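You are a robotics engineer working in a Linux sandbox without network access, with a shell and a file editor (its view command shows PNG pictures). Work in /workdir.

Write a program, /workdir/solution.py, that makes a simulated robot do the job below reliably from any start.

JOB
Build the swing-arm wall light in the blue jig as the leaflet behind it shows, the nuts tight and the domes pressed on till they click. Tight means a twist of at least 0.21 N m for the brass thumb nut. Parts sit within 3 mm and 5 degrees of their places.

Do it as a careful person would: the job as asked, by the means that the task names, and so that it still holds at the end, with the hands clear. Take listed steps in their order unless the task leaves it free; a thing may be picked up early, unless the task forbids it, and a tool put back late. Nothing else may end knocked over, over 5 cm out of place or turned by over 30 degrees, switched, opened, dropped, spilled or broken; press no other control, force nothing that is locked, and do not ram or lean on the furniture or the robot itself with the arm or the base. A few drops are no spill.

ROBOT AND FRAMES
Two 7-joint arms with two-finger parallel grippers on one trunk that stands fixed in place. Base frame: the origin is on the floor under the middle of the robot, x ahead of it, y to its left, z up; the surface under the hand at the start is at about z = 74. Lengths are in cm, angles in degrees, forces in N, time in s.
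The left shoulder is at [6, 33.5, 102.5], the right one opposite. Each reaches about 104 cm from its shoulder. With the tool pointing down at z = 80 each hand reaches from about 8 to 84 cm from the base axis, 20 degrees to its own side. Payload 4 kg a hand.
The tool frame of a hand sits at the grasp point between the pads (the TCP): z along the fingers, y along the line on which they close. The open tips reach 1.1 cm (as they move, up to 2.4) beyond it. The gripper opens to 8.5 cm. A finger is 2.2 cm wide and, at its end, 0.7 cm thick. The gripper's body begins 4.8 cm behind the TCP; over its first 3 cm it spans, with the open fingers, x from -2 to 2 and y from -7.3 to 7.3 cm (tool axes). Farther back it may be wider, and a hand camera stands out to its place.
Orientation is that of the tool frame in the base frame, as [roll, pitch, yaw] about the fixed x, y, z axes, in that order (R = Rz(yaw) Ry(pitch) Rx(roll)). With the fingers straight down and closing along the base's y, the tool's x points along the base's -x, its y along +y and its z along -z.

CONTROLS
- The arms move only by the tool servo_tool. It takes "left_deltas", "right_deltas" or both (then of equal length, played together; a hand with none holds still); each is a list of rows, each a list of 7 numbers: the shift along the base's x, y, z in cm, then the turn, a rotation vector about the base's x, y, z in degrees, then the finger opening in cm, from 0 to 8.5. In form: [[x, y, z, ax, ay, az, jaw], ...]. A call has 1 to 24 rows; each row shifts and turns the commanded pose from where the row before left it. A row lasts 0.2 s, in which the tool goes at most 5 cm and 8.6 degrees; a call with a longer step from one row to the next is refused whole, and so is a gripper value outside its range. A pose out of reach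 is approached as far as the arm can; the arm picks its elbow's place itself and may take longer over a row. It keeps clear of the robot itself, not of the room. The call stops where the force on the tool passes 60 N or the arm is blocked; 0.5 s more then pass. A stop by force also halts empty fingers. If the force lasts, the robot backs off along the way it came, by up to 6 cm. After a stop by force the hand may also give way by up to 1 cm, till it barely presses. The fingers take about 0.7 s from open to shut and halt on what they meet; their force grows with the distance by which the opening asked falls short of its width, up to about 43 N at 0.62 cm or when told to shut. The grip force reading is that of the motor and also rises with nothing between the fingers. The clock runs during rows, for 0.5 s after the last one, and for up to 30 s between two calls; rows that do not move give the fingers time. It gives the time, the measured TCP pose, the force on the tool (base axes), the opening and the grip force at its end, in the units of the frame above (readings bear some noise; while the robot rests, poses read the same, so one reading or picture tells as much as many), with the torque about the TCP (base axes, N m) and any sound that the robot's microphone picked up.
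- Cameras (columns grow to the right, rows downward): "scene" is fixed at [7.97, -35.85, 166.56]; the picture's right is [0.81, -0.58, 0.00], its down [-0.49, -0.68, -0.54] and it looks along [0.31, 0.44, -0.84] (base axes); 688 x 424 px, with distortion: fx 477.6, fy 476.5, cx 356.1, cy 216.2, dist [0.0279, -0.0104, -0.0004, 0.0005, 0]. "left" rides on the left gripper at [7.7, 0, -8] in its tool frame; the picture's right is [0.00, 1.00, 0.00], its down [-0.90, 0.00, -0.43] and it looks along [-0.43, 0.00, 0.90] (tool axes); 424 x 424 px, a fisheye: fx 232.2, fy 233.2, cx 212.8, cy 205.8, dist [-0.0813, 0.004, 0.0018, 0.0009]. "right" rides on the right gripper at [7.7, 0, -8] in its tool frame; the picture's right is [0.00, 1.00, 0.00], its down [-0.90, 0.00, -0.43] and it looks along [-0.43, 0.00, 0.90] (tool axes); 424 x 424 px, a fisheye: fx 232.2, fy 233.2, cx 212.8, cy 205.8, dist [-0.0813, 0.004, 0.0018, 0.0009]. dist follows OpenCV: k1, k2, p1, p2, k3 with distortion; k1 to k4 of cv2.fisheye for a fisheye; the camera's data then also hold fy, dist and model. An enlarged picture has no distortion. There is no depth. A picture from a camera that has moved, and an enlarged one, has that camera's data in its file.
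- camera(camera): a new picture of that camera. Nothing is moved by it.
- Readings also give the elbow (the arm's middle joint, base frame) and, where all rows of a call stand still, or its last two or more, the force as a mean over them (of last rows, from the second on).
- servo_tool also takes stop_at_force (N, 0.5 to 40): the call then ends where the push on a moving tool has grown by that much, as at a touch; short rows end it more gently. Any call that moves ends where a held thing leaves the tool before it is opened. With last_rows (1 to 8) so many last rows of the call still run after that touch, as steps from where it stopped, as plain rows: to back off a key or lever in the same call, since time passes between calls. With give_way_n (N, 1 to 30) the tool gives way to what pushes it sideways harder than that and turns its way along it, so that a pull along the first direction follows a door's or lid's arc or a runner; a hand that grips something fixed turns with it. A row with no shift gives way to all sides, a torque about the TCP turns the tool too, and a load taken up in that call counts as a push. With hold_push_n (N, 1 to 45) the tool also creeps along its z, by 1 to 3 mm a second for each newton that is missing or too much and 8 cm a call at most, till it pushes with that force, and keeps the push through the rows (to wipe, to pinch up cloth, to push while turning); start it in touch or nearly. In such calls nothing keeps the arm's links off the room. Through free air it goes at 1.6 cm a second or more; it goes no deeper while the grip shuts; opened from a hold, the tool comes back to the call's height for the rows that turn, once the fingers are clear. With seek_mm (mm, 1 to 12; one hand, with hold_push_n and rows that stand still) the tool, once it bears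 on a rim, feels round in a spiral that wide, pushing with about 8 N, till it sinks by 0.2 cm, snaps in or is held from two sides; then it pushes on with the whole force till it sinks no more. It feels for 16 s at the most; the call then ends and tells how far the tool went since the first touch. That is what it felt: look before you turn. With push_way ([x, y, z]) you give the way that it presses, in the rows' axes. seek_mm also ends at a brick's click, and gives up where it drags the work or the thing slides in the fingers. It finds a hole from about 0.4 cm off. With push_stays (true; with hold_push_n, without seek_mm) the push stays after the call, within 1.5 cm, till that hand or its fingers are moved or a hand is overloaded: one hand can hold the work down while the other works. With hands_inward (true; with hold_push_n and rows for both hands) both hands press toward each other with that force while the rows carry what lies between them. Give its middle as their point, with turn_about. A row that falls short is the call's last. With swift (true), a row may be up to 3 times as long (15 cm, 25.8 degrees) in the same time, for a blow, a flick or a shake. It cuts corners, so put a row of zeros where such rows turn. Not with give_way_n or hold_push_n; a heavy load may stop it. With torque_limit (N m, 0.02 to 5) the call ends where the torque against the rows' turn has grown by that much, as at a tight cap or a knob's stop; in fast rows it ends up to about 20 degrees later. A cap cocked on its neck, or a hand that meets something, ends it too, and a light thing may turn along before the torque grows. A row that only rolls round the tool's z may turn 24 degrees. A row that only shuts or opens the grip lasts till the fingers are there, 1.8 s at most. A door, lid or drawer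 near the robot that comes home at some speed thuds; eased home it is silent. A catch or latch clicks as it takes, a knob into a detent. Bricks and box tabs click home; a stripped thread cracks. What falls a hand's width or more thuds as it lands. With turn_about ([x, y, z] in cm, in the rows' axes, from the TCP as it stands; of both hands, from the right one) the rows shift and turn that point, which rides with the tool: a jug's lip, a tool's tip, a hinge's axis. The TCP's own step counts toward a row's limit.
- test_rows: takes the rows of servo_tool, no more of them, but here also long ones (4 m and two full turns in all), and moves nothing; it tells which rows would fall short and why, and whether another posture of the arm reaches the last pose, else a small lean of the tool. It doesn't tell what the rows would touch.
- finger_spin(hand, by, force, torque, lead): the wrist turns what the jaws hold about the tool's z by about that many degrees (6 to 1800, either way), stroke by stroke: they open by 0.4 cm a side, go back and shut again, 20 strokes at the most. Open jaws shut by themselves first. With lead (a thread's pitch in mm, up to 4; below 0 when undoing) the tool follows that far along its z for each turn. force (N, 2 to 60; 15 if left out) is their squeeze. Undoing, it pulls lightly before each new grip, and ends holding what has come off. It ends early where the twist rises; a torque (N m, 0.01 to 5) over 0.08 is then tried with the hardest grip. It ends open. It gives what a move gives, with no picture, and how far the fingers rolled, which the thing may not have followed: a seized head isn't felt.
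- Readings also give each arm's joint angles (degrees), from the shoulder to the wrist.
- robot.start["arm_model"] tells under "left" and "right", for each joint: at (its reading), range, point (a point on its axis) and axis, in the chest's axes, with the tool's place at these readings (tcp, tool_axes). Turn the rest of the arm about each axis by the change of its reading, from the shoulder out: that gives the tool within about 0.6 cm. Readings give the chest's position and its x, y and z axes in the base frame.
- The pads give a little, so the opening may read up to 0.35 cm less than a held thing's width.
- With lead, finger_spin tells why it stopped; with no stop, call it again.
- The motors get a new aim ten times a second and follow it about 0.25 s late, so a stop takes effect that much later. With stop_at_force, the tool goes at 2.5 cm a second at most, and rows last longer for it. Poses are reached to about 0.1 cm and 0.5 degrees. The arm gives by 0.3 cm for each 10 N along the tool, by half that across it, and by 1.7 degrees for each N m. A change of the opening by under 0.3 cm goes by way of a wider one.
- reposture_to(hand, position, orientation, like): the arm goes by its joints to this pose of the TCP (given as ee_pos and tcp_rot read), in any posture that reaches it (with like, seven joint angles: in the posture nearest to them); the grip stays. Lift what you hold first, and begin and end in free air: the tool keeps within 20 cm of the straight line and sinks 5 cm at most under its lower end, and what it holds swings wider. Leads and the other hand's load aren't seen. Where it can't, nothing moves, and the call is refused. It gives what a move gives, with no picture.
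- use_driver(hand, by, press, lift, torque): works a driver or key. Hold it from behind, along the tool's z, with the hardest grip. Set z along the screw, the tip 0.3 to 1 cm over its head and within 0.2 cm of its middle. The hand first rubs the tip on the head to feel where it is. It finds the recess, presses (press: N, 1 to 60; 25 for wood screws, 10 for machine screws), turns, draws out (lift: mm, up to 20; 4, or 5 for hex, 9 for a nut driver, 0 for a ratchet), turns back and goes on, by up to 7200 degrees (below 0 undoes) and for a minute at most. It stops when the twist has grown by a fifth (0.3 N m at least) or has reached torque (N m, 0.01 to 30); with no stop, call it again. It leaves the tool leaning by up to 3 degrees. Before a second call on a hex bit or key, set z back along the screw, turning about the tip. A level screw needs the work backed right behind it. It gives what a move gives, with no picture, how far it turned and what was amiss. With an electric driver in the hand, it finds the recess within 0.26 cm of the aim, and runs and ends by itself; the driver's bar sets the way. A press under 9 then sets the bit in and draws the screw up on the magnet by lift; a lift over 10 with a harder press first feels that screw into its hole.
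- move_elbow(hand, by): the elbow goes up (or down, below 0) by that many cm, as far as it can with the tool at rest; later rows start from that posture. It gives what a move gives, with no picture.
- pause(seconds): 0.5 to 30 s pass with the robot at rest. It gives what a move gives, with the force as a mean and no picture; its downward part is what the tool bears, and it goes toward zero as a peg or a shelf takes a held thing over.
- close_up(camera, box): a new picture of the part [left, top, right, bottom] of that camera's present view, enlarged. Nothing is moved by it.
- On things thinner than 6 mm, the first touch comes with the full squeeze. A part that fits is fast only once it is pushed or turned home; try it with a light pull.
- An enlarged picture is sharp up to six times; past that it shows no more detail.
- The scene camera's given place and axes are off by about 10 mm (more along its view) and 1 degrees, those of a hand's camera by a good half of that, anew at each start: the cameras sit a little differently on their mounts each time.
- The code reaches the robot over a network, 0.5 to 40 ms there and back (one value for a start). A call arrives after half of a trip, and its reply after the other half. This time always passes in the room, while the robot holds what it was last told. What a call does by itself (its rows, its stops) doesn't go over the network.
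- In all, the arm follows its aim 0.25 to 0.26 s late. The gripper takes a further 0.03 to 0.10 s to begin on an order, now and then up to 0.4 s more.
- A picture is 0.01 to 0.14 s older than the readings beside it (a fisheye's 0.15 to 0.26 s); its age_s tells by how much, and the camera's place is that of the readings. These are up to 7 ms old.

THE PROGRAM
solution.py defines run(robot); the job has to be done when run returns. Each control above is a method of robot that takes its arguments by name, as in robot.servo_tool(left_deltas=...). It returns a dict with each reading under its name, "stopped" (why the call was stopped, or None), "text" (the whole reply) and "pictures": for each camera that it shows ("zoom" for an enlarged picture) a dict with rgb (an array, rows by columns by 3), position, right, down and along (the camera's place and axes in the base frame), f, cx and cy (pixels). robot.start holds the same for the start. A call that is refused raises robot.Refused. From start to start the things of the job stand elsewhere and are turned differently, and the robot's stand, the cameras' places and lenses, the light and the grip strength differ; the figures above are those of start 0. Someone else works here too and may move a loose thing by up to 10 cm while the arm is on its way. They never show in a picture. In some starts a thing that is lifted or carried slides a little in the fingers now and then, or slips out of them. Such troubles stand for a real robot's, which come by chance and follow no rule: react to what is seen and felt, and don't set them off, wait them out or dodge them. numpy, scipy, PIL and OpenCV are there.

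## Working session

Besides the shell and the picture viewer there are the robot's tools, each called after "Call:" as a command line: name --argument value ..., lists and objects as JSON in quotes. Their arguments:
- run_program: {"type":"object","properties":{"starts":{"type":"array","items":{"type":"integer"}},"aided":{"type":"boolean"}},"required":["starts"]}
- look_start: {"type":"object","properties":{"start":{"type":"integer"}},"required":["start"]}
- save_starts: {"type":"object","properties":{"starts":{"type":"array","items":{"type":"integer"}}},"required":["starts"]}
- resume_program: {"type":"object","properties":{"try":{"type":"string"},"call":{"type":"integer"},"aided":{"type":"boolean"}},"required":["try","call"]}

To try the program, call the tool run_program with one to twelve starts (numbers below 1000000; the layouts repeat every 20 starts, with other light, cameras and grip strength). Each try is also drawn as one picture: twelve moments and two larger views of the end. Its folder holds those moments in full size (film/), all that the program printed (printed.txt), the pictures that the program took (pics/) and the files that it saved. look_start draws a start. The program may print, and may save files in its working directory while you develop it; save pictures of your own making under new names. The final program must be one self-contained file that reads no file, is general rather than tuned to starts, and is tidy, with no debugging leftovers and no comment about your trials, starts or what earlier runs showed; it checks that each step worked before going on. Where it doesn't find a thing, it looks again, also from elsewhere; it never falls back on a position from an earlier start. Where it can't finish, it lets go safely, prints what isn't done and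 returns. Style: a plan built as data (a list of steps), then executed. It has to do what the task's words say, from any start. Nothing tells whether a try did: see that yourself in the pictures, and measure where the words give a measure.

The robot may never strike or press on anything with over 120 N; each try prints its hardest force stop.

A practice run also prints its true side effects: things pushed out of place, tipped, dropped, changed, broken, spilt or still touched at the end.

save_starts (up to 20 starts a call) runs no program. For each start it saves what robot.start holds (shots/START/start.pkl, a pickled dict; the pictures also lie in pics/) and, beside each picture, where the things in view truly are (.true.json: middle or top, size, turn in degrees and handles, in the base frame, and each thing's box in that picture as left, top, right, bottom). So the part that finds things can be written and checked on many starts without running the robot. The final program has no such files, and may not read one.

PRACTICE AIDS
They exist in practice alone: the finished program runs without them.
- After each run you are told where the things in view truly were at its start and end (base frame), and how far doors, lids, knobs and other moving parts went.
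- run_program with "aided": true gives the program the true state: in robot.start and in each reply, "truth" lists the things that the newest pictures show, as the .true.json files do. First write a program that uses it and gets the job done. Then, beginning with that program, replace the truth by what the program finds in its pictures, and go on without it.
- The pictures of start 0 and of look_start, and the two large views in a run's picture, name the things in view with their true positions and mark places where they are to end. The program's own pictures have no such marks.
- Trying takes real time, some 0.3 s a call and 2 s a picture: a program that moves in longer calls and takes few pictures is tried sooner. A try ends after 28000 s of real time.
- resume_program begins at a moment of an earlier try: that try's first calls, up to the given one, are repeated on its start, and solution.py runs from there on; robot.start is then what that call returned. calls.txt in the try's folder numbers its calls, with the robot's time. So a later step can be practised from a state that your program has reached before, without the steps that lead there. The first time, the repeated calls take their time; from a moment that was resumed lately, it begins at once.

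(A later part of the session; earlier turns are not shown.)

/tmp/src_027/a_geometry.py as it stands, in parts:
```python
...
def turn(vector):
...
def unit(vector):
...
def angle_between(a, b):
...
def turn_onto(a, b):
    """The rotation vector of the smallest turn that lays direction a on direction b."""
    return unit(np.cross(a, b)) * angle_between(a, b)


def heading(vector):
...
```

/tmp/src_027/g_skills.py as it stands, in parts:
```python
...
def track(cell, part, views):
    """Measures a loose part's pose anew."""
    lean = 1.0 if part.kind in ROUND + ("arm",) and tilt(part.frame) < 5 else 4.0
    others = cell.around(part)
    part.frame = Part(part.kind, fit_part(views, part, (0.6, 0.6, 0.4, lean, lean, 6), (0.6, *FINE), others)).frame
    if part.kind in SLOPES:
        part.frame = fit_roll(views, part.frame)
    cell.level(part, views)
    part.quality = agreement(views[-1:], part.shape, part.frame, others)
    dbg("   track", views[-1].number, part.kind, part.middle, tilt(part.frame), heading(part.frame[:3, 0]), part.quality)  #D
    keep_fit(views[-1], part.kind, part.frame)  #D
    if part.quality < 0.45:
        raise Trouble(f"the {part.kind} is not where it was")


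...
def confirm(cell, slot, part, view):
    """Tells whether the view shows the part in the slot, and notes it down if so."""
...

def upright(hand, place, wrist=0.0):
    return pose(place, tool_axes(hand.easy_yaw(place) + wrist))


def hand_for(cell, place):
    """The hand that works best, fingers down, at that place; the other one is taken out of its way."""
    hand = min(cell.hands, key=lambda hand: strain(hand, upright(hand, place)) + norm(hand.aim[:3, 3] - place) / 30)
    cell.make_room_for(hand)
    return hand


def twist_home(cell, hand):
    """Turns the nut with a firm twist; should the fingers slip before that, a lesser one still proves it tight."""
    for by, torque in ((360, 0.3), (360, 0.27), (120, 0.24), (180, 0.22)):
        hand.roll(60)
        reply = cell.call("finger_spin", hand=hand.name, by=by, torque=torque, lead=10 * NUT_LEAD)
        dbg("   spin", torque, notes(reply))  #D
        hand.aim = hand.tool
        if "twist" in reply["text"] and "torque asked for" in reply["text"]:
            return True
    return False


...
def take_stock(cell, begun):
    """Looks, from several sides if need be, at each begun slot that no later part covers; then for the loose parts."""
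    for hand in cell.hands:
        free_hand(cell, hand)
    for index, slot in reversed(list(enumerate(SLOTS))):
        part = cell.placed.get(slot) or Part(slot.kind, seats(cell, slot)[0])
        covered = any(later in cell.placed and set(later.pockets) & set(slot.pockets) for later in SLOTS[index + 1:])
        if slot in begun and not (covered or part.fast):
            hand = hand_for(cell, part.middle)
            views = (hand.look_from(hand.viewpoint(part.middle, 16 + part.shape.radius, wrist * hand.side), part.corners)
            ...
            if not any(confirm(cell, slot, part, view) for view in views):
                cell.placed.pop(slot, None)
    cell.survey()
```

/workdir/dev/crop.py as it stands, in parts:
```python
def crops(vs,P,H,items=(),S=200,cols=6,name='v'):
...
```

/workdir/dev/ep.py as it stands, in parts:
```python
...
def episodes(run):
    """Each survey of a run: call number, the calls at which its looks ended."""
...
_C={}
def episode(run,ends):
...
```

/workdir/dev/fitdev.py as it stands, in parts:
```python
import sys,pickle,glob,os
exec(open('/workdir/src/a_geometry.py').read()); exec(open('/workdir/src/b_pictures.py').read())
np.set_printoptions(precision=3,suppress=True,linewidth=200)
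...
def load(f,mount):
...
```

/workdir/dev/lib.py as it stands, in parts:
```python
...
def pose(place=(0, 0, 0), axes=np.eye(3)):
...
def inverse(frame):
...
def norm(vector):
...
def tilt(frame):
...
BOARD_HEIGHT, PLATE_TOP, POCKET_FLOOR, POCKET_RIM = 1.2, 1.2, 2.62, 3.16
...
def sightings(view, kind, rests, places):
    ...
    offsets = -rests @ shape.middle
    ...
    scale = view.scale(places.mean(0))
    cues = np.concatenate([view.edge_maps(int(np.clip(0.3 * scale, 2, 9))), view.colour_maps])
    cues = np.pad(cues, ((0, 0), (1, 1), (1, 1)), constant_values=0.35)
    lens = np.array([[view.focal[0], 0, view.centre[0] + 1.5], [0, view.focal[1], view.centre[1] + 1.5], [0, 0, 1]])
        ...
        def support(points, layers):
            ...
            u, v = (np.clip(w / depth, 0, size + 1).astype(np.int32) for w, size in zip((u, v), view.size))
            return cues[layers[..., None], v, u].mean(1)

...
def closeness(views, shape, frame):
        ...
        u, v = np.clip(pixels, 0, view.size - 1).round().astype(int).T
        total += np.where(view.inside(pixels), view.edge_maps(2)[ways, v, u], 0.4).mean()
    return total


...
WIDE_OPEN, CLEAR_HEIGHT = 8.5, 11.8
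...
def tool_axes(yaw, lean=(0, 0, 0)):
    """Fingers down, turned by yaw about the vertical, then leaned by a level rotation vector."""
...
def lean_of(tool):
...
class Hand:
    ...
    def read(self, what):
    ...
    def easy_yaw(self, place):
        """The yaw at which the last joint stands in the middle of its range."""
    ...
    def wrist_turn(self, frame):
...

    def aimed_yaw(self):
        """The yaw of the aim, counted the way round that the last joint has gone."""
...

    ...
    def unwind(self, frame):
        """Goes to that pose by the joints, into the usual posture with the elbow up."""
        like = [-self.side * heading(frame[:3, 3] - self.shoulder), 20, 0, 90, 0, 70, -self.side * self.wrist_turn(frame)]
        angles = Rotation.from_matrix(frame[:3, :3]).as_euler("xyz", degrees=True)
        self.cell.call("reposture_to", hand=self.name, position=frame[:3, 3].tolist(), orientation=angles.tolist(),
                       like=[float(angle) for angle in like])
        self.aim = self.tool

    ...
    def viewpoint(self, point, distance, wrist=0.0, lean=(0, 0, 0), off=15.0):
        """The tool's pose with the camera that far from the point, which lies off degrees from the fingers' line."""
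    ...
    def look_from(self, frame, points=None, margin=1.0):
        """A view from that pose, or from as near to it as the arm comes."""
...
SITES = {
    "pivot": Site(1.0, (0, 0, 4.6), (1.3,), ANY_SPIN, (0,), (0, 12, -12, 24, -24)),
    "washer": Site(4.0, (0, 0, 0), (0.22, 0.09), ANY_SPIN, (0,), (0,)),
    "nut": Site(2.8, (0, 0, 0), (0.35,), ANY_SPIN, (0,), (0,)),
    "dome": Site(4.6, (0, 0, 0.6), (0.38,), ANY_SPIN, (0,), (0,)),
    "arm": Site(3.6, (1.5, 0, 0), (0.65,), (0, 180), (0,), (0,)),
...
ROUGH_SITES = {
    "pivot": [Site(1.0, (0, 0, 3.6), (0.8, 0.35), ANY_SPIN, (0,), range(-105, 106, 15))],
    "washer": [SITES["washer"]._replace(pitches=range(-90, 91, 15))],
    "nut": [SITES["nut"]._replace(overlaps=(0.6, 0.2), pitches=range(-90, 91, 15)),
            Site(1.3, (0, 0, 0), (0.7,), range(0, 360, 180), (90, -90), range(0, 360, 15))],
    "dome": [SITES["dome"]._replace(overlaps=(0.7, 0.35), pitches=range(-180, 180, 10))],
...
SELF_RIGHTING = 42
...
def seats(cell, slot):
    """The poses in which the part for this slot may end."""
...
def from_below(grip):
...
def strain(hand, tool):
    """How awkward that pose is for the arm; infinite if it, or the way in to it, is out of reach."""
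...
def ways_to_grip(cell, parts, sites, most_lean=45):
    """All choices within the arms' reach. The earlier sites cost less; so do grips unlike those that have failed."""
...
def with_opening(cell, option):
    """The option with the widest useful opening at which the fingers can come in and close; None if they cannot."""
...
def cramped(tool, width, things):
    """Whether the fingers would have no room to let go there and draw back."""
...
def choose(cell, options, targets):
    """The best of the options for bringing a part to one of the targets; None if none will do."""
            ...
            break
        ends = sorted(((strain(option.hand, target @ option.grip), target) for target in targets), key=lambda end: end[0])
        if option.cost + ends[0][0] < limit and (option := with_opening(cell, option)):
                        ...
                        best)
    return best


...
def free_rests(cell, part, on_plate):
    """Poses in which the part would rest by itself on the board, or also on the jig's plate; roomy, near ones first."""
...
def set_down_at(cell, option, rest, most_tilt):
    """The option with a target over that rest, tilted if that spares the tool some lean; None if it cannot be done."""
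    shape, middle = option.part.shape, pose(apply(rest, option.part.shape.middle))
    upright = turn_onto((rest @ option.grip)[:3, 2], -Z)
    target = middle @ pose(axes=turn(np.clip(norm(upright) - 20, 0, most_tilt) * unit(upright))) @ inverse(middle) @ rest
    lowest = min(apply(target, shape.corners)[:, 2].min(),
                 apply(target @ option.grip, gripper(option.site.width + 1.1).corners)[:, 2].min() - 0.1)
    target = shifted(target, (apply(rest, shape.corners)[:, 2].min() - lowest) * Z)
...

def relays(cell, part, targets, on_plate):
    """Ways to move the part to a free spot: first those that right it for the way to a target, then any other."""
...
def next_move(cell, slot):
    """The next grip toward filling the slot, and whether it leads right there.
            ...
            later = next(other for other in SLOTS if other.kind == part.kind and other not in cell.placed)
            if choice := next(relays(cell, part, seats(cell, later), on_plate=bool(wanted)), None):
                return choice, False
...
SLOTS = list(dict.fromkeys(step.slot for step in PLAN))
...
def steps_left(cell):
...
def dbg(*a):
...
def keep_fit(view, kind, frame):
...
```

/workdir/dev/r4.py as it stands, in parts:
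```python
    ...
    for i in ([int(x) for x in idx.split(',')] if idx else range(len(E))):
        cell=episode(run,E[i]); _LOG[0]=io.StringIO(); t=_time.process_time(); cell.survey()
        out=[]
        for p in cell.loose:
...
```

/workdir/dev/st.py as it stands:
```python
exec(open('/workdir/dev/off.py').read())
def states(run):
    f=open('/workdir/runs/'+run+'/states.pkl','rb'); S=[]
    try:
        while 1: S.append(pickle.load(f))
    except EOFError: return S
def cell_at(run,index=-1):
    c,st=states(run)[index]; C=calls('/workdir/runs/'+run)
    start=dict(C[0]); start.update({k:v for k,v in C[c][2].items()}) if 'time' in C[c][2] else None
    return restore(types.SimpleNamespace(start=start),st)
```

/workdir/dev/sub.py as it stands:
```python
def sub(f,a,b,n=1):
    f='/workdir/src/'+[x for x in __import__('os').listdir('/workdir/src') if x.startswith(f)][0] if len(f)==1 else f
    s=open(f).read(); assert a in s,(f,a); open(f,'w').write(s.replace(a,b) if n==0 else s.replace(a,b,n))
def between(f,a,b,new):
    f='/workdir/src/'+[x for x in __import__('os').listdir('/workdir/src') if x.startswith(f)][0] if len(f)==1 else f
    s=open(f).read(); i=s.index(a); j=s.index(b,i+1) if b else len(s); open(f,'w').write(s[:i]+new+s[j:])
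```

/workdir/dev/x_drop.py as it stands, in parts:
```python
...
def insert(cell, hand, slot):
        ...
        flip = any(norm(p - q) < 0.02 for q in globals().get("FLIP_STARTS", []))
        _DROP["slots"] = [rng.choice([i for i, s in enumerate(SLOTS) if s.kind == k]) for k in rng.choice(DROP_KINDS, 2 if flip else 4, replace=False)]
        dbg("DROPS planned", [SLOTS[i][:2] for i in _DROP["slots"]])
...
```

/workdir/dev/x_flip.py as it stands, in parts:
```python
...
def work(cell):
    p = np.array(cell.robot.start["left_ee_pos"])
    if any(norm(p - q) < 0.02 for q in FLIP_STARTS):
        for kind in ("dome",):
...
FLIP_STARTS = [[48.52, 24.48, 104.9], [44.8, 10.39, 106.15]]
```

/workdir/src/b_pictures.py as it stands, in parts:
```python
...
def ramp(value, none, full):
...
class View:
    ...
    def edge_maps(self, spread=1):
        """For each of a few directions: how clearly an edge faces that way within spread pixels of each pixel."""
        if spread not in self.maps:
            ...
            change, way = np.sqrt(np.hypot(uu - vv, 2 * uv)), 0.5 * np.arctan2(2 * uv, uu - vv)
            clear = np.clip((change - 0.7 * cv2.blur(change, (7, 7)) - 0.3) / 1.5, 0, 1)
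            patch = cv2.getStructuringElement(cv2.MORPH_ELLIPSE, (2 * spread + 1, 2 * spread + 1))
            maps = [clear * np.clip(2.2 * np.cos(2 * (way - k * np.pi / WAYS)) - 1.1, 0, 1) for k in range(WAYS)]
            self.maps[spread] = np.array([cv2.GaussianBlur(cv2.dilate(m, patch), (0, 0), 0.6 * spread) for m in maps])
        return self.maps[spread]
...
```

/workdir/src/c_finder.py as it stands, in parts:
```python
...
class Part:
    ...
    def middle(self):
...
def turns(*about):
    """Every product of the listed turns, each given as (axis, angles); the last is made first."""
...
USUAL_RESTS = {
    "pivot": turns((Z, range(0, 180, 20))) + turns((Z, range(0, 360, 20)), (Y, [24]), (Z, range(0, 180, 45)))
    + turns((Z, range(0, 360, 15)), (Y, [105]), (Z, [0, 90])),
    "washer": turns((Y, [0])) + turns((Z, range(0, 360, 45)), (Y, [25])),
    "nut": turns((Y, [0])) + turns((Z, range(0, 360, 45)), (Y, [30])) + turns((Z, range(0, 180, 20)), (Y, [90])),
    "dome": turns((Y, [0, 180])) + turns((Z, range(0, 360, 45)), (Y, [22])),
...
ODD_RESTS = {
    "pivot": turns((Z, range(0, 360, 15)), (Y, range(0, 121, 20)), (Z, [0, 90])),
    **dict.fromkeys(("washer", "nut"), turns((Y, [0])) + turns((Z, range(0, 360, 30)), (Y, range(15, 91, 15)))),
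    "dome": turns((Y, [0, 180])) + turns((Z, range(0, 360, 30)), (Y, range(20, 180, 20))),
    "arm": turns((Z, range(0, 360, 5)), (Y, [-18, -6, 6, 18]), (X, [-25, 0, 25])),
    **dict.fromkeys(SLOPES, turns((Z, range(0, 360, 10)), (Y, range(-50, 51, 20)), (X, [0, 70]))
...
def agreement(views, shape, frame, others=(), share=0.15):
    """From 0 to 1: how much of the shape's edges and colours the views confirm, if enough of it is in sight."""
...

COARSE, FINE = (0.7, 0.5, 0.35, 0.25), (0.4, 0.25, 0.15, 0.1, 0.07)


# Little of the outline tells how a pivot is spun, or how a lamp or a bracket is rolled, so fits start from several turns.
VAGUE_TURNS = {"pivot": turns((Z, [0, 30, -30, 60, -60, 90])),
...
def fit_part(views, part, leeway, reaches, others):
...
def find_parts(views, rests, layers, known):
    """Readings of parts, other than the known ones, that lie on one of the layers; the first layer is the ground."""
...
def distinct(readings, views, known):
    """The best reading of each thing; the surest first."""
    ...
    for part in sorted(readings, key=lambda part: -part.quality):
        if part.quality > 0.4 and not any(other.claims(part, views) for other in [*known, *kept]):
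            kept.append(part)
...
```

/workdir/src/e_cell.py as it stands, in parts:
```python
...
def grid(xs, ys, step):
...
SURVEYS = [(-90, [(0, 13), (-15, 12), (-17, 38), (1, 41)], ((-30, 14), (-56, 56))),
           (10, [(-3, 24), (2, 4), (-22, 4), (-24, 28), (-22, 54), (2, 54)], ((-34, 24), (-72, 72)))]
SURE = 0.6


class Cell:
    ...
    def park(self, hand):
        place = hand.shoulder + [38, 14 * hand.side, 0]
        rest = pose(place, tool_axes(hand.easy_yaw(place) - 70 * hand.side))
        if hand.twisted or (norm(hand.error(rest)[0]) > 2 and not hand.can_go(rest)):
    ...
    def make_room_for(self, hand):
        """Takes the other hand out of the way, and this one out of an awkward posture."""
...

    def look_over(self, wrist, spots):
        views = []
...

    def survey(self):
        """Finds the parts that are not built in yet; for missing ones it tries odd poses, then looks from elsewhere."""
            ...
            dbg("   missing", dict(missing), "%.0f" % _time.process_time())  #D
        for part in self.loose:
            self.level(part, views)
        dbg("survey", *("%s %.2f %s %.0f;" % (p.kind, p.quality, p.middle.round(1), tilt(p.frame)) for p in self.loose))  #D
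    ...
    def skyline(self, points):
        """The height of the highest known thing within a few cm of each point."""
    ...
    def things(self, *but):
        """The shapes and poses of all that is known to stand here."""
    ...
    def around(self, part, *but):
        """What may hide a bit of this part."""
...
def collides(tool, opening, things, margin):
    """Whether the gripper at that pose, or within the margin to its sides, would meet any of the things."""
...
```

View /workdir/view/v.png

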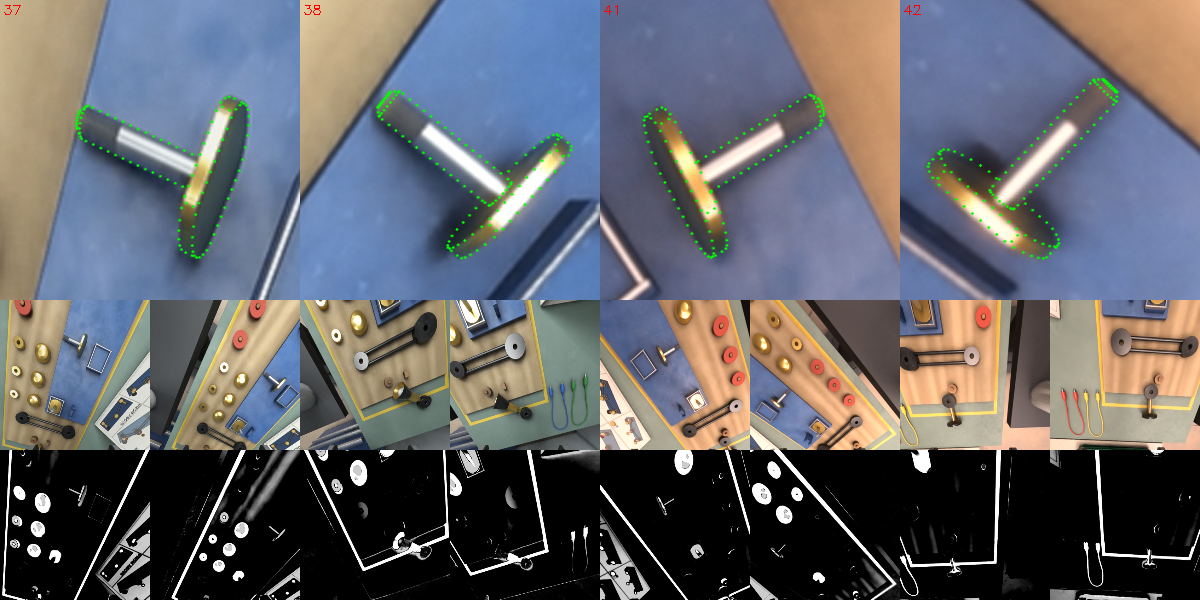

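```bash
cd /workdir && cat > /tmp/e.py <<'E'
exec(open('/workdir/dev/sub.py').read())
between('e','    def survey(self):','        for part in self.loose:\n            self.level','''    def close_views(self, part):
        """Views of the part from near by, each from another side."""
        hand = self.hand_for(part.middle)
        for wrist in (-70, 20, 110):
            frame = hand.viewpoint(part.middle, 16 + part.shape.radius, wrist * hand.side)
            if not collides(frame, WIDE_OPEN, self.things(), 0.5):
                yield hand.look_from(frame, part.corners)

    def look_closer(self, part):
        """Measures a doubtful reading anew."""
        views, others = list(itertools.islice(self.close_views(part), 2)), self.around(part)
        part.frame = Part(part.kind, fit_part(views, part, (1, 1, 1, 8, 8, 10), (*COARSE[:2], *FINE), others)).frame
        was = part.quality  #D
        part.quality = agreement(views, part.shape, part.frame, others, 0.5)
        dbg("   closer", [v.number for v in views], part.kind, part.middle, tilt(part.frame), was, part.quality)  #D
        for view in views: keep_fit(view, part.kind, part.frame)  #D

    def layers(self, area, raised):
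        """The places where a part may rest: the ground, and if so asked some heights on and beside what stands."""
        ground = self.ground(grid(*area, 0.5))
        tops = self.skyline(ground)
        room = np.where(tops > self.jig[2, 3] + PLATE_TOP + 0.3, tops - ground[:, 2], 0)
        return [ground, *(ground[room > height - 0.7] + height * Z for height in (2, 3.7, 5.4, 7) if raised)]

    def survey(self):
        """Finds the parts that are not built in yet; for missing ones it tries odd poses, then looks from elsewhere."""
        def keep_best():
            found.sort(key=lambda part: -part.quality)
            self.loose = [part for kind, count in wanted.items()
                          for part in [part for part in found if part.kind == kind and part.quality > LIKELY][:count]]
            return wanted - Counter(part.kind for part in self.loose if part.quality > SURE)

        wanted = missing = Counter(slot.kind for slot in SLOTS if slot not in self.placed)
        views, found = [], []
        for (wrist, spots, area), rests in itertools.product(SURVEYS, (USUAL_RESTS, ODD_RESTS)):
            if not missing:
                break
            if rests is USUAL_RESTS:
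                views += self.look_over(wrist, spots)
            built = [part for part in self.placed.values() if part.kind != "nut"
                     or agreement(views, part.shape, part.frame, self.around(part)) > 0.35]
            found += find_parts(views, {kind: rests[kind] for kind in missing}, self.layers(area, rests is ODD_RESTS),
                                built + [part for part in found if part.quality > SURE])
            found = distinct(found, views, built)
            missing = keep_best()
            dbg("   missing", dict(missing), "%.0f" % _time.process_time())  #D
            for part in [part for part in found if part.quality <= SURE and part.kind in missing][:5]:
                if part.kind in missing:
                    self.look_closer(part)
                    missing = keep_best()
''')
sub('e','SURE = 0.6\n','')
sub('c','''COARSE, FINE = (0.7, 0.5, 0.35, 0.25), (0.4, 0.25, 0.15, 0.1, 0.07)

''','''COARSE, FINE = (0.7, 0.5, 0.35, 0.25), (0.4, 0.25, 0.15, 0.1, 0.07)
POSSIBLE, LIKELY, SURE = 0.36, 0.45, 0.6''')
sub('c','if part.quality > 0.4 and not any','if part.quality > POSSIBLE and not any')
sub('c','''# Little of the outline tells how a pivot is spun, or how a lamp or a bracket is rolled, so fits start from several turns.''',
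'''# The outline tells little of a pivot's spin, or of a lamp's or a bracket's roll, so fits start from several turns.''')
sub('g','if part.quality < 0.45:','if part.quality < LIKELY:')
between('g','def upright(hand','def twist_home','')
sub('d','''    def aimed_yaw(self):''','''    def upright(self, place, wrist=0.0):
        return pose(place, tool_axes(self.easy_yaw(place) + wrist))

    def aimed_yaw(self):''')
s=open('/workdir/src/g_skills.py').read()
import re
s=s.replace('upright(hand, ','hand.upright(').replace('hand_for(cell, ','cell.hand_for(')
open('/workdir/src/g_skills.py','w').write(s)
sub('e','''    def look_over(self''','''    def hand_for(self, place):
        """The hand that works best, fingers down, at that place; the other one is taken out of its way."""
        hand = min(self.hands, key=lambda hand: strain(hand, hand.upright(place)) + norm(hand.aim[:3, 3] - place) / 30)
        self.make_room_for(hand)
        return hand

    def look_over(self''')
between('g','''            hand = cell.hand_for(part.middle)''','''                cell.placed.pop''','''            if not any(confirm(cell, slot, part, view) for view in cell.close_views(part)):
''')
sub('e','''        rest = pose(place, tool_axes(hand.easy_yaw(place) - 70 * hand.side))''','''        rest = hand.upright(place, -70 * hand.side)''')
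E
python3 /tmp/e.py; python3 build.py lib; sed -n '/^def take_stock/,$p' src/g_skills.py; grep -n -B2 -A4 "^POSSIBLE" src/c_finder.py
python3 - <<'E'
exec(open('/workdir/dev/sub.py').read())
sub('/workdir/dev/r4.py','''t=_time.process_time(); cell.survey()
        out=[]''','''t=_time.process_time(); out=[]
        def closer(p):
            ok=any(k==p.kind and norm(p.middle-c)<1.2 for k,c in cell.T); out.append('[closer %s %s %.2f %s]'%(p.kind,p.middle.round(0),p.quality,ok)); p.quality=0.7 if ok else 0.2
        cell.look_closer=closer; cell.survey()''')
E
export OMP_NUM_THREADS=1 OPENBLAS_NUM_THREADS=1; timeout 500 python3 dev/r4.py 026_start29:1,2,3,4 & timeout 500 python3 dev/r4.py 026_start36:0,2 026_start34:4 026_start41:3,4; wait
```

```text
def take_stock(cell, begun):
    """Looks, from several sides if need be, at each begun slot that no later part covers; then for the loose parts."""
    for hand in cell.hands:
        free_hand(cell, hand)
    for index, slot in reversed(list(enumerate(SLOTS))):
        part = cell.placed.get(slot) or Part(slot.kind, seats(cell, slot)[0])
        covered = any(later in cell.placed and set(later.pockets) & set(slot.pockets) for later in SLOTS[index + 1:])
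        if slot in begun and not (covered or part.fast):
            if not any(confirm(cell, slot, part, view) for view in cell.close_views(part)):
                cell.placed.pop(slot, None)
    cell.survey()
165-
166-COARSE, FINE = (0.7, 0.5, 0.35, 0.25), (0.4, 0.25, 0.15, 0.1, 0.07)
167:POSSIBLE, LIKELY, SURE = 0.36, 0.45, 0.6
168-# The outline tells little of a pivot's spin, or of a lamp's or a bracket's roll, so fits start from several turns.
169-VAGUE_TURNS = {"pivot": turns((Z, [0, 30, -30, 60, -60, 90])),
170-               **dict.fromkeys(SLOPES, turns((X, [0, 30, -30, 60, -60, 90])))}
171-
026_start36 0 passes 1 (was 3) 31s [closer dome [48. -9. 76.] 0.58 True]
026_start29 1 passes 1 (was 4) 38s [closer pivot [41. -4. 78.] 0.43 True]
026_start36 2 passes 1 (was 2) 23s [closer lamp [61. -8. 80.] 0.56 True]
026_start34 4 passes 1 (was 3) 4s [closer dome [ 46. -19.  77.] 0.57 True]
026_start29 2 passes 1 (was 4) 37s [closer pivot [ 60. -23.  77.] 0.45 False] [closer pivot [42. 39. 76.] 0.44 False] [closer pivot [41. -4. 78.] 0.42 True]
026_start41 3 passes 1 (was 2) 36s [closer washer [27. 22. 77.] 0.46 True]
026_start29 3 passes 1 (was 4) 38s [closer pivot [42. 39. 76.] 0.43 False] [closer pivot [41. -4. 78.] 0.41 True]
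026_start41 4 passes 1 (was 3) 33s [closer dome [ 33. -14.  76.] 0.55 True] [closer washer [27. 22. 77.] 0.47 True]
026_start29 4 passes 1 (was 4) 39s [closer pivot [41. -4. 78.] 0.43 True]
```

```bash
cd /workdir && export OMP_NUM_THREADS=1 OPENBLAS_NUM_THREADS=1; cat > /tmp/a.py <<'E'
exec(open('/workdir/dev/ep.py').read())
print([(c,len(s['placed']),len(s['loose'])) for c,s in states('026_start36')])
cell=cell_at('026_start36',-2); part=next(p for p in cell.loose if p.kind=='lamp'); print(part.middle,tilt(part.frame)); print(inverse(cell.jig)@part.frame)
ep=episode('026_start36',episodes('026_start36')[2]); crops(ep.sets[0],part.middle,10,[(part.shape,part.frame)],S=400,cols=3)
t=_time.time(); opts=ways_to_grip(cell,[part],ROUGH_SITES['lamp'],most_lean=85); print(len(opts),_time.time()-t)
t=_time.time(); wo=[with_opening(cell,o) for o in opts]; free=[o for o in wo if o]; print(len(free),_time.time()-t)
for o in sorted(free,key=lambda o:o.cost)[:25]: print(o.hand.name,o.site.width,o.site.point,'lean %.0f griplean %.0f cost %.1f'%(lean_of(part.frame@o.grip),lean_of(o.grip),o.cost),o.opening)
t=_time.time(); rests=free_rests(cell,part,True); print(len(rests),_time.time()-t)
t=_time.time(); print([sum(set_down_at(cell,o,r,42) is not None for o in sorted(free,key=lambda o:o.cost)[:12]) for r in rests[:20]],_time.time()-t)
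t=_time.time(); print([choose(cell,ways_to_grip(cell,[Part('lamp',r)],[SITES['lamp']]),seats(cell,SLOTS[4])) is not None for r in rests[:20]],_time.time()-t)
E
timeout 550 python3 /tmp/a.py
```

```text
[(99, 0, 16), (126, 1, 15), (152, 2, 14), (169, 2, 13), (216, 2, 14), (244, 3, 13), (272, 4, 12), (295, 4, 11), (297, 4, 11), (344, 4, 12), (344, 4, 12), (391, 4, 12), (391, 4, 12), (438, 4, 12), (438, 4, 12), (485, 4, 12), (485, 4, 12), (532, 4, 12)]
[61.09 -8.33 80.28] 59.35296060954604
[[  0.92  -0.11   0.38  -4.86]
 [  0.37   0.51  -0.77 -19.64]
 [ -0.11   0.85   0.51   5.59]
 [  0.     0.     0.     1.  ]]
602 0.16132903099060059
76 4.80137038230896
left 2.78 (4.15, 0, 0) lean 26 griplean 84 cost 2.7 4.18
right 2.78 (4.15, 0, 0) lean 26 griplean 84 cost 3.2 4.18
left 2.78 (4.15, 0, 0) lean 26 griplean 84 cost 3.3 4.18
right 4.6 (0, 0, 0) lean 23 griplean 45 cost 3.8 6.6
right 2.78 (4.15, 0, 0) lean 14 griplean 72 cost 3.9 4.779999999999999
left 2.78 (4.15, 0, 0) lean 14 griplean 72 cost 4.0 4.779999999999999
right 4.6 (0, 0, 0) lean 23 griplean 45 cost 4.1 6.6
left 2.78 (4.15, 0, 0) lean 26 griplean 84 cost 4.1 4.779999999999999
left 2.78 (5.3, 0, 0) lean 26 griplean 84 cost 4.2 4.779999999999999
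right 2.78 (4.15, 0, 0) lean 14 griplean 62 cost 4.3 4.18
left 2.78 (4.15, 0, 0) lean 14 griplean 72 cost 4.6 4.779999999999999
right 2.78 (4.15, 0, 0) lean 26 griplean 84 cost 4.6 4.779999999999999
right 2.78 (5.3, 0, 0) lean 26 griplean 84 cost 4.7 4.779999999999999
left 2.78 (4.15, 0, 0) lean 26 griplean 84 cost 4.7 4.779999999999999
left 2.78 (5.3, 0, 0) lean 26 griplean 84 cost 4.8 4.779999999999999
left 2.78 (4.15, 0, 0) lean 14 griplean 62 cost 5.1 4.18
left 2.78 (4.15, 0, 0) lean 14 griplean 62 cost 5.7 4.18
left 2.78 (4.15, 0, 0) lean 36 griplean 84 cost 5.8 4.779999999999999
right 2.78 (5.3, 0, 0) lean 14 griplean 72 cost 6.0 4.779999999999999
right 2.78 (5.3, 0, 0) lean 19 griplean 73 cost 6.1 4.779999999999999
left 2.78 (5.3, 0, 0) lean 14 griplean 72 cost 6.1 4.779999999999999
left 2.78 (5.3, 0, 0) lean 26 griplean 84 cost 6.2 4.779999999999999
right 2.78 (4.15, 0, 0) lean 26 griplean 84 cost 6.2 4.18
left 2.78 (4.15, 0, 0) lean 36 griplean 84 cost 6.3 4.779999999999999
left 2.78 (5.3, 0, 0) lean 19 griplean 73 cost 6.4 4.779999999999999
96 1.2121777534484863
[12, 12, 0, 0, 0, 0, 0, 12, 2, 9, 8, 6, 9, 8, 8, 2, 8, 8, 8, 8] 1.2281599044799805
[False, False, False, False, False, False, False, False, False, False, False, False, False, False, False, False, False, False, False, False] 35.52237105369568
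```

View /workdir/view/v.png

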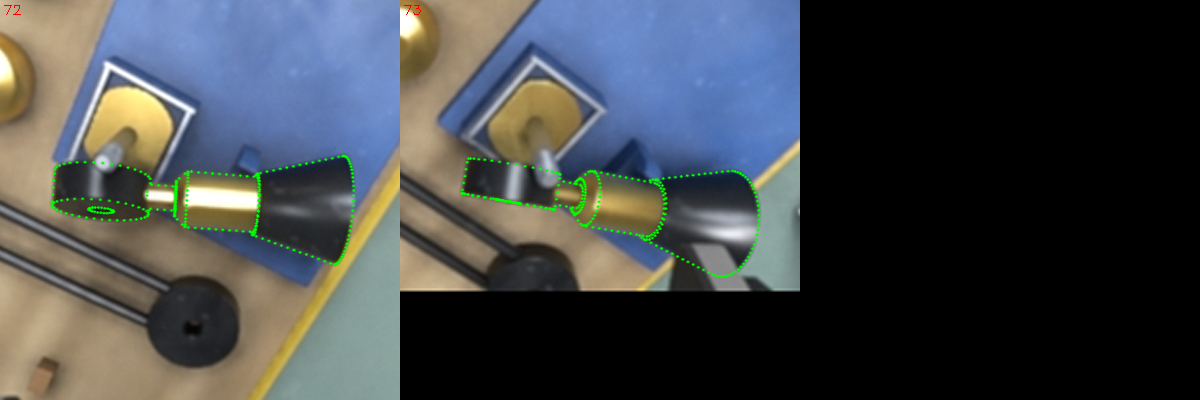

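```bash
cd /workdir && cat > /tmp/e.py <<'E'
exec(open('/workdir/dev/sub.py').read())
between('f','def relays(',None,'''def leads_on(cell, part, rest, targets):
    """Whether the part could be brought from that rest to one of the targets."""
    frame, part.frame = part.frame, rest
    choice = choose(cell, ways_to_grip(cell, [part], [SITES[part.kind]]), targets)
    part.frame = frame
    return choice is not None


def roomy(cell, options, key):
    """Those of the options for which the fingers have room, in the order of the key."""
    return filter(None, (with_opening(cell, option) for option in sorted(options, key=key)))


def relay(cell, part, targets, on_plate):
    """A way to move the part to a free spot, at best one that rights it for the way to a target; None if none is."""
    def lean_left(option):
        return max(lean_of(option.grip) - SELF_RIGHTING, 0)

    options = ways_to_grip(cell, [part], ROUGH_SITES[part.kind], most_lean=85)
    if tilt(part.frame) > 125:
        return next(roomy(cell, [option._replace(target=part.frame) for option in options if from_below(option.grip)],
                          lambda option: option.cost - lean_of(option.grip) / 10), None)
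    options = [option._replace(cost=option.cost + (lean_left(option) / 30) ** 2) for option in options]
    righting = roomy(cell, [option for option in options if lean_left(option) < 86], lambda option: option.cost)
    upright = roomy(cell, options, lambda option: lean_of(part.frame @ option.grip))
    rests, second_best = free_rests(cell, part, on_plate)[:300], None
    for most_tilt, ranked in ((SELF_RIGHTING, righting), (180, upright)):
        free = sorted(itertools.islice(ranked, 12), key=lambda option: option.cost)
        ends = ((rest, next(filter(None, (set_down_at(cell, option, rest, most_tilt) for option in free)), None))
                for rest in rests)
        for rest, choice in itertools.islice(((rest, choice) for rest, choice in ends if choice), 50):
            if leads_on(cell, part, rest, targets):
                return choice
            second_best = second_best or choice
    return second_best
''')
sub('g','if choice := next(relays(cell, part, seats(cell, later), on_plate=bool(wanted)), None):','if choice := relay(cell, part, seats(cell, later), on_plate=bool(wanted)):')
sub('f','''    upright = turn_onto((rest @ option.grip)[:3, 2], -Z)
    target = middle @ pose(axes=turn(np.clip(norm(upright) - 20, 0, most_tilt) * unit(upright))) @ inverse(middle) @ rest
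''','''    upright = turn_onto((rest @ option.grip)[:3, 2], -Z)
    slant = turn(np.clip(norm(upright) - 20, 0, most_tilt) * unit(upright))
    target = middle @ pose(axes=slant) @ inverse(middle) @ rest
''')
between('f','        ends = sorted(((strain','    return best','''        ends = sorted(((strain(option.hand, end @ option.grip), end) for end in targets), key=lambda entry: entry[0])
        if option.cost + ends[0][0] < limit and (option := with_opening(cell, option)):
            best = next((option._replace(cost=option.cost + cost, target=end) for cost, end in ends
                         if option.cost + cost < limit and not cramped(end @ option.grip, option.site.width, things)),
                        best)
''')
sub('d','''        like = [-self.side * heading(frame[:3, 3] - self.shoulder), 20, 0, 90, 0, 70, -self.side * self.wrist_turn(frame)]
''','''        first, last = -self.side * heading(frame[:3, 3] - self.shoulder), -self.side * self.wrist_turn(frame)
''')
sub('d','like=[float(angle) for angle in like])','like=[float(first), 20, 0, 90, 0, 70, float(last)])')
sub('a_geometry.py'.join(['/workdir/src/','']),'''    """The rotation vector of the smallest turn that lays direction a on direction b."""
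    return unit(np.cross(a, b)) * angle_between(a, b)''','''    """The rotation vector of the smallest turn that lays direction a on direction b."""
    return unit(np.cross(a, b)) * angle_between(a, b)''')
E
python3 /tmp/e.py; python3 build.py lib; export OMP_NUM_THREADS=1 OPENBLAS_NUM_THREADS=1; cat > /tmp/a.py <<'E'
exec(open('/workdir/dev/ep.py').read())
for run,i in (('026_start36',-2),('026_start0',-1)):
    cell=cell_at(run,i); slot=steps_left(cell)[0].slot; t=_time.time(); c,d=next_move(cell,slot)
    print(run,c.part.kind,d,c.hand.name,c.site.width,lean_of(c.part.frame@c.grip),lean_of(c.grip),tilt(c.target),c.target[:3,3],_time.time()-t)
cell=cell_at('026_start0',-1)
for slot in SLOTS:
    part=Part(slot.kind,seats(cell,slot)[0]); keep=cell.placed; cell.placed={s:p for s,p in keep.items() if SLOTS.index(s)<=SLOTS.index(slot)}
    print(slot[:2],[[not collides(h.viewpoint(part.middle,16+part.shape.radius,w*h.side),WIDE_OPEN,cell.things(),.5) for w in(-70,20,110)] for h in cell.hands]); cell.placed=keep
E
timeout 550 python3 /tmp/a.py
```

```text
026_start36 lamp False right 4.6 22.787083705021473 45.0 25.512260672583874 [62.89 -0.63 81.1 ] 2.4774889945983887
026_start0 dome False right 4.6 0.0002012728006945963 180.0 179.9997987271993 [ 37.33 -26.7   77.41] 0.3102703094482422
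('pivot', ('right',)) [[True, True, True], [True, True, True]]
('pivot', ('left',)) [[True, True, True], [True, True, True]]
('pivot', ('middle',)) [[True, True, True], [True, True, True]]
('arm', ('left', 'middle')) [[True, True, True], [True, True, True]]
('lamp', ('right',)) [[True, True, True], [True, True, True]]
('washer', ('right',)) [[True, True, True], [True, True, True]]
('washer', ('left',)) [[True, True, True], [True, True, True]]
('washer', ('middle',)) [[True, True, True], [True, True, True]]
('bracket', ('left',)) [[True, True, True], [True, True, True]]
('arm', ('right', 'middle')) [[True, True, True], [True, True, True]]
('nut', ('right',)) [[True, True, True], [True, True, True]]
('nut', ('left',)) [[True, True, True], [True, True, True]]
('nut', ('middle',)) [[True, True, True], [True, True, True]]
('dome', ('right',)) [[True, True, True], [True, True, True]]
('dome', ('left',)) [[True, True, True], [True, True, True]]
('dome', ('middle',)) [[True, True, True], [True, True, True]]
```

```bash
cd /workdir && export OMP_NUM_THREADS=1 OPENBLAS_NUM_THREADS=1; python3 - <<'E'
import json
print([json.load(open(f'/workdir/runs/027_start{s}/pics/000_left.json'))['f'] for s in (100,107)], json.load(open('/workdir/start0/pics/000_left.json'))['f'])
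exec(open('/workdir/dev/sub.py').read())
F=[json.load(open(f'/workdir/runs/027_start{s}/pics/000_left.json'))['f'] for s in (100,107)]
open('/workdir/dev/x_plain.py','w').write('PLAIN = %r\ndef plain(cell): return any(abs(cell.hands[0].lens["f"] - f) < 0.006 for f in PLAIN)\n'%F)
sub('/workdir/dev/x_flip.py','if any(norm(p - q) < 0.02 for q in FLIP_STARTS):','if any(norm(p - q) < 0.02 for q in FLIP_STARTS) and not plain(cell):')
sub('/workdir/dev/x_drop.py','2 if flip else 4,','0 if plain(cell) else 1 if flip else 3,')
E
python3 build.py dev/x_plain.py dev/x_flip.py dev/x_drop.py; cp dev/lib.py /tmp/lib_now.py
(nohup nice python3 dev/r4.py 026_start24 026_start25 026_start28 026_start30 026_start34 026_start37 021_start11 021_start19 021_start21 021_start22 > /tmp/r4a.txt 2>&1 &) ; (nohup nice python3 dev/r4.py 026_start38 026_start41 026_start0:0,1,2,3,4,5 026_start3:0,1,2,3,4,5,6 021_start26 021_start27 021_start32 021_start33 021_start35 021_start4 > /tmp/r4b.txt 2>&1 &)
```

```text
[232.2, 232.2] 232.2
```

Call:
run_program --starts '[100,107,0,3,29,36,42,44,45,46,47,48]' --aided true

```text
start 100: the simulator could not run this start; take another

start 107: the simulator could not run this start; take another

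start 0: the simulator could not run this start; take another

start 3: the simulator could not run this start; take another

start 29: the simulator could not run this start; take another

start 36: the simulator could not run this start; take another

start 42: the simulator could not run this start; take another

start 44: the simulator could not run this start; take another

start 45: the simulator could not run this start; take another

start 46: the simulator could not run this start; take another

start 47: the simulator could not run this start; take another

start 48: the simulator could not run this start; take another
```

```bash
cd /workdir; free -m; df -h /workdir /tmp | cat; ps aux --sort=-%cpu | head -5 | cut -c1-160; ls runs | tail -4; cat /tmp/r4a.txt /tmp/r4b.txt; du -sh runs; cat runs/027_start100/pics/000_left.json | head -c 600; echo; cat start0/pics/000_left.json | head -c 600
```

```text
               total        used        free      shared  buff/cache   available
Mem:            3984        2203        1658          13         355        1781
Swap:              0           0           0
Filesystem      Size  Used Avail Use% Mounted on
/dev/vda        252G  4.9G   77G   6% /
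/dev/vda        252G  4.9G   77G   6% /
USER       PID %CPU %MEM    VSZ   RSS TTY      STAT START   TIME COMMAND
root         1  0.5  0.3  65884 13716 ?        S<Ll 12:21   1:52 /process_api --firecracker-init --addr 0.0.0.0:2024 --max-ws-buffer-size 32768 --block-local-co
028_start45
028_start46
028_start47
028_start48
026_start24 0 passes 1 (was 1) 31s dome off [-0. -0.  0.] q0.63 t0
026_start24 1 passes 1 (was 1) 34s
026_start24 2 passes 1 (was 1) 22s
026_start24 3 passes 1 (was 1) 17s
026_start24 4 passes 1 (was 1) 35s
026_start24 5 passes 1 (was 1) 20s
026_start25 0 passes 1 (was 1) 30s
026_start25 1 passes 1 (was 1) 19s
026_start25 2 passes 1 (was 1) 22s
026_start25 3 passes 1 (was 1) 17s
026_start25 4 passes 1 (was 1) 18s
026_start25 5 passes 1 (was 1) 7s
026_start25 6 passes 1 (was 1) 6s
026_start25 7 passes 1 (was 1) 8s
026_start25 8 passes 1 (was 1) 7s
026_start28 0 passes 1 (was 1) 33s
026_start38 0 passes 1 (was 1) 32s
026_start38 1 passes 1 (was 1) 18s
026_start38 2 passes 1 (was 1) 10s
026_start38 3 passes 1 (was 1) 10s
026_start38 4 passes 1 (was 1) 4s
026_start41 0 passes 1 (was 1) 32s dome off [0.  0.1 0. ] q0.61 t0
026_start41 1 passes 1 (was 1) 53s
026_start41 2 passes 1 (was 1) 36s
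026_start41 3 passes 1 (was 2) 38s [closer washer [27. 22. 77.] 0.46 True]
026_start41 4 passes 1 (was 3) 34s [closer dome [ 33. -14.  76.] 0.55 True] [closer washer [27. 22. 77.] 0.47 True]
026_start41 5 passes 1 (was 1) 34s dome off [ 0. -0.  0.] q0.63 t0
026_start41 6 passes 1 (was 1) 36s dome off [0.  0.1 0.1] q0.62 t0
3.4G	runs
{"position": [41.06, 24.08, 113.23], "right": [-0.001, 1.0, 0.0017], "down": [0.9028, 0.0002, 0.4301], "along": [0.4301, 0.002, -0.9028], "f": 232.2, "cx": 212.8, "cy": 205.8, "fy": 233.2, "dist": [-0.0813, 0.004, 0.0018, 0.0009], "model": "fisheye", "age_s": 0.177}
{"position": [40.78, 24.51, 112.87], "right": [0.001, 1.0, 0.0], "down": [0.9029, -0.0009, 0.43], "along": [0.43, -0.0003, -0.9029], "f": 232.2, "cx": 212.8, "cy": 205.8, "fy": 233.2, "dist": [-0.0813, 0.004, 0.0018, 0.0009], "model": "fisheye", "age_s": 0.213}
```

```bash
cd /workdir && ls -la runs/028_start100 runs/028_start48 | head -30; for s in 100 107 0 48; do tail -n 2 runs/028_start$s/log.txt | cut -c1-150; done; dmesg 2>/dev/null | tail -5
```

```text
runs/028_start100:
total 2264
drwxr-xr-x   5 agent agent    4096 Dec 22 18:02 .
drwxr-xr-x 103 agent agent    4096 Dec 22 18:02 ..
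drwxr-xr-x   2 agent agent    4096 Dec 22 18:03 .link
-rw-r--r--   1 agent agent 2183691 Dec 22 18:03 calls.pkl
-rw-r--r--   1 agent agent     168 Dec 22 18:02 log.txt
drwxr-xr-x   2 agent agent    4096 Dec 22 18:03 pics
-rw-r--r--   1 agent agent       0 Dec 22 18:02 printed.txt
-rw-r--r--   1 agent agent  103344 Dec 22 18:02 solution.py
drwxr-xr-x   2 agent agent    4096 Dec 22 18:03 v

runs/028_start48:
total 2264
drwxr-xr-x   5 agent agent    4096 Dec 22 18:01 .
drwxr-xr-x 103 agent agent    4096 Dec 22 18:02 ..
drwxr-xr-x   2 agent agent    4096 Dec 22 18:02 .link
-rw-r--r--   1 agent agent 2183595 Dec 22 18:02 calls.pkl
-rw-r--r--   1 agent agent     167 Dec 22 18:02 log.txt
drwxr-xr-x   2 agent agent    4096 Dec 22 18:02 pics
-rw-r--r--   1 agent agent       0 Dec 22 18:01 printed.txt
-rw-r--r--   1 agent agent  103344 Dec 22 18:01 solution.py
drwxr-xr-x   2 agent agent    4096 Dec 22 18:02 v
[34 48s] jig [56.5   9.54 75.31] -0.003 [-0.48 -0.45 -0.01  0.22  0.03  0.1 ] [ 0.33  0.8   0.27 -0.31 -0.08  0.46] [0.78 0.9  0.75 0.77 0.8  0.84 0.8
[34 49s] jig [56.49  4.5  75.25] -0.007 [-0.39  0.06 -0.98 -0.24 -0.02  0.13] [ 0.28 -0.42  0.19  0.24 -0.08 -0.35] [0.7  0.9  0.72 0.68 0.66 0.72 0.8
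[34 50s] jig [56.49  9.49 75.2 ] 0.013 [-0.23 -0.08 -0.7  -0.62 -0.01 -0.3 ] [-0.15  0.58  0.46 -0.29  0.02  0.11] [0.72 0.9  0.8  0.79 0.81 0.77 0.91
[34 48s] jig [56.51  4.51 75.14] 0.009 [ 0.21  0.45 -0.19 -0.3  -0.21 -0.59] [ 0.51  0.41 -1.2   0.18 -0.01 -0.  ] [0.75 0.91 0.83 0.65 0.7  0.74 0.89
```

```bash
cd /workdir && pkill -f dev/r4.py; sleep 1; cat /tmp/r4a.txt /tmp/r4b.txt | grep -v -E "s$" | tail -n 8; rm -rf runs/028_*; cat > /tmp/e.py <<'E'
exec(open('/workdir/dev/sub.py').read())
sub('b','''        """For each of a few directions: how clearly an edge faces that way within spread pixels of each pixel."""''',
'''        """For a few directions: how clearly (0 to 255) an edge faces that way within spread pixels of each pixel."""''')
sub('b','clear = np.clip((change - 0.7 * cv2.blur(change, (7, 7)) - 0.3) / 1.5, 0, 1)','clear = 255 * ramp(change - 0.7 * cv2.blur(change, (7, 7)), 0.3, 1.8)')
sub('b','self.maps[spread] = np.array([cv2.GaussianBlur(cv2.dilate(m, patch), (0, 0), 0.6 * spread) for m in maps])',
 'maps = [cv2.GaussianBlur(cv2.dilate(layer, patch), (0, 0), 0.6 * spread) for layer in maps]\n            self.maps[spread] = np.rint(maps).astype(np.uint8)')
sub('c','''    cues = np.concatenate([view.edge_maps(int(np.clip(0.3 * scale, 2, 9))), view.colour_maps])
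    cues = np.pad(cues, ((0, 0), (1, 1), (1, 1)), constant_values=0.35)''','''    cues = np.concatenate([view.edge_maps(int(np.clip(0.3 * scale, 2, 9))), np.uint8(255 * view.colour_maps)])
    cues = np.pad(cues, ((0, 0), (1, 1), (1, 1)), constant_values=90)''')
sub('c','return cues[layers[..., None], v, u].mean(1)','return cues[layers[..., None], v, u].mean(1, np.float32) / 255')
sub('c','view.edge_maps(2)[ways, v, u], 0.4)','view.edge_maps(2)[ways, v, u] / 255, 0.4)')
E
python3 /tmp/e.py; python3 build.py lib; export OMP_NUM_THREADS=1 OPENBLAS_NUM_THREADS=1; cat > /tmp/a.py <<'E'
import resource,tracemalloc
R=lambda: resource.getrusage(0).ru_maxrss//1024
exec(open('/workdir/dev/ep.py').read()); print('import',R())
cell=episode('026_start29',episodes('026_start29')[0]); _C.clear(); print('loaded',R())
import cProfile,pstats
cProfile.run('cell.survey()','/tmp/p'); print(R()); pstats.Stats('/tmp/p').sort_stats('tottime').print_stats(8)
E
python3 /tmp/a.py | cut -c1-150 | grep -v '^$'
```

```text
026_start24 0 passes 1 (was 1) 31s dome off [-0. -0.  0.] q0.63 t0
026_start41 0 passes 1 (was 1) 32s dome off [0.  0.1 0. ] q0.61 t0
026_start41 3 passes 1 (was 2) 38s [closer washer [27. 22. 77.] 0.46 True]
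026_start41 4 passes 1 (was 3) 34s [closer dome [ 33. -14.  76.] 0.55 True] [closer washer [27. 22. 77.] 0.47 True]
026_start41 5 passes 1 (was 1) 34s dome off [ 0. -0.  0.] q0.63 t0
026_start41 6 passes 1 (was 1) 36s dome off [0.  0.1 0.1] q0.62 t0
026_start41 7 passes 1 (was 1) 22s dome off [ 0.  -0.1  0. ] q0.61 t0
import 90
loaded 136
[0 0s]    missing {} 38
[0 0s] survey pivot 0.89 [33.7 -1.6 78.4] 0; pivot 0.86 [33.7  5.7 78.4] 0; pivot 0.83 [33.7 13.  78.4] 0; arm 0.96 [40.3 21.  76.1] 0; arm 0.88 [ 40.
226
Tue Dec 22 18:18:29 2026    /tmp/p
         9338996 function calls (9331090 primitive calls) in 40.904 seconds
   Ordered by: internal time
   List reduced from 333 to 8 due to restriction <8>
   ncalls  tottime  percall  cumtime  percall filename:lineno(function)
     3908    6.763    0.002   12.193    0.003 <string>:522(support)
   689473    6.268    0.000    6.268    0.000 {method 'reduce' of 'numpy.ufunc' objects}
    36446    5.988    0.000    9.988    0.000 <string>:124(hits)
    13994    2.153    0.000   17.478    0.001 <string>:342(find_edges)
    15632    1.722    0.000    1.722    0.000 <string>:523(<genexpr>)
   213230    1.297    0.000    1.297    0.000 {Rodrigues}
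     5862    1.286    0.000    1.286    0.000 {built-in method numpy._core._multiarray_umath.c_einsum}
```

```bash
cd /workdir && python3 - <<'E'
import json
F=[json.load(open(f'/workdir/runs/027_start{s}/pics/000_left.json'))['position'] for s in (100,107)]
open('/workdir/dev/x_plain.py','w').write('PLAIN = %r\ndef plain(cell): return any(norm(np.subtract(cell.hands[0].lens["position"], f)) < 0.03 for f in PLAIN)\n'%F)
print(F)
E
python3 build.py dev/x_plain.py dev/x_flip.py dev/x_drop.py; free -m | head -2
```

```text
[[41.06, 24.08, 113.23], [41.78, 22.29, 114.3]]
               total        used        free      shared  buff/cache   available
Mem:            3984         329        3407          13         480        3655
```

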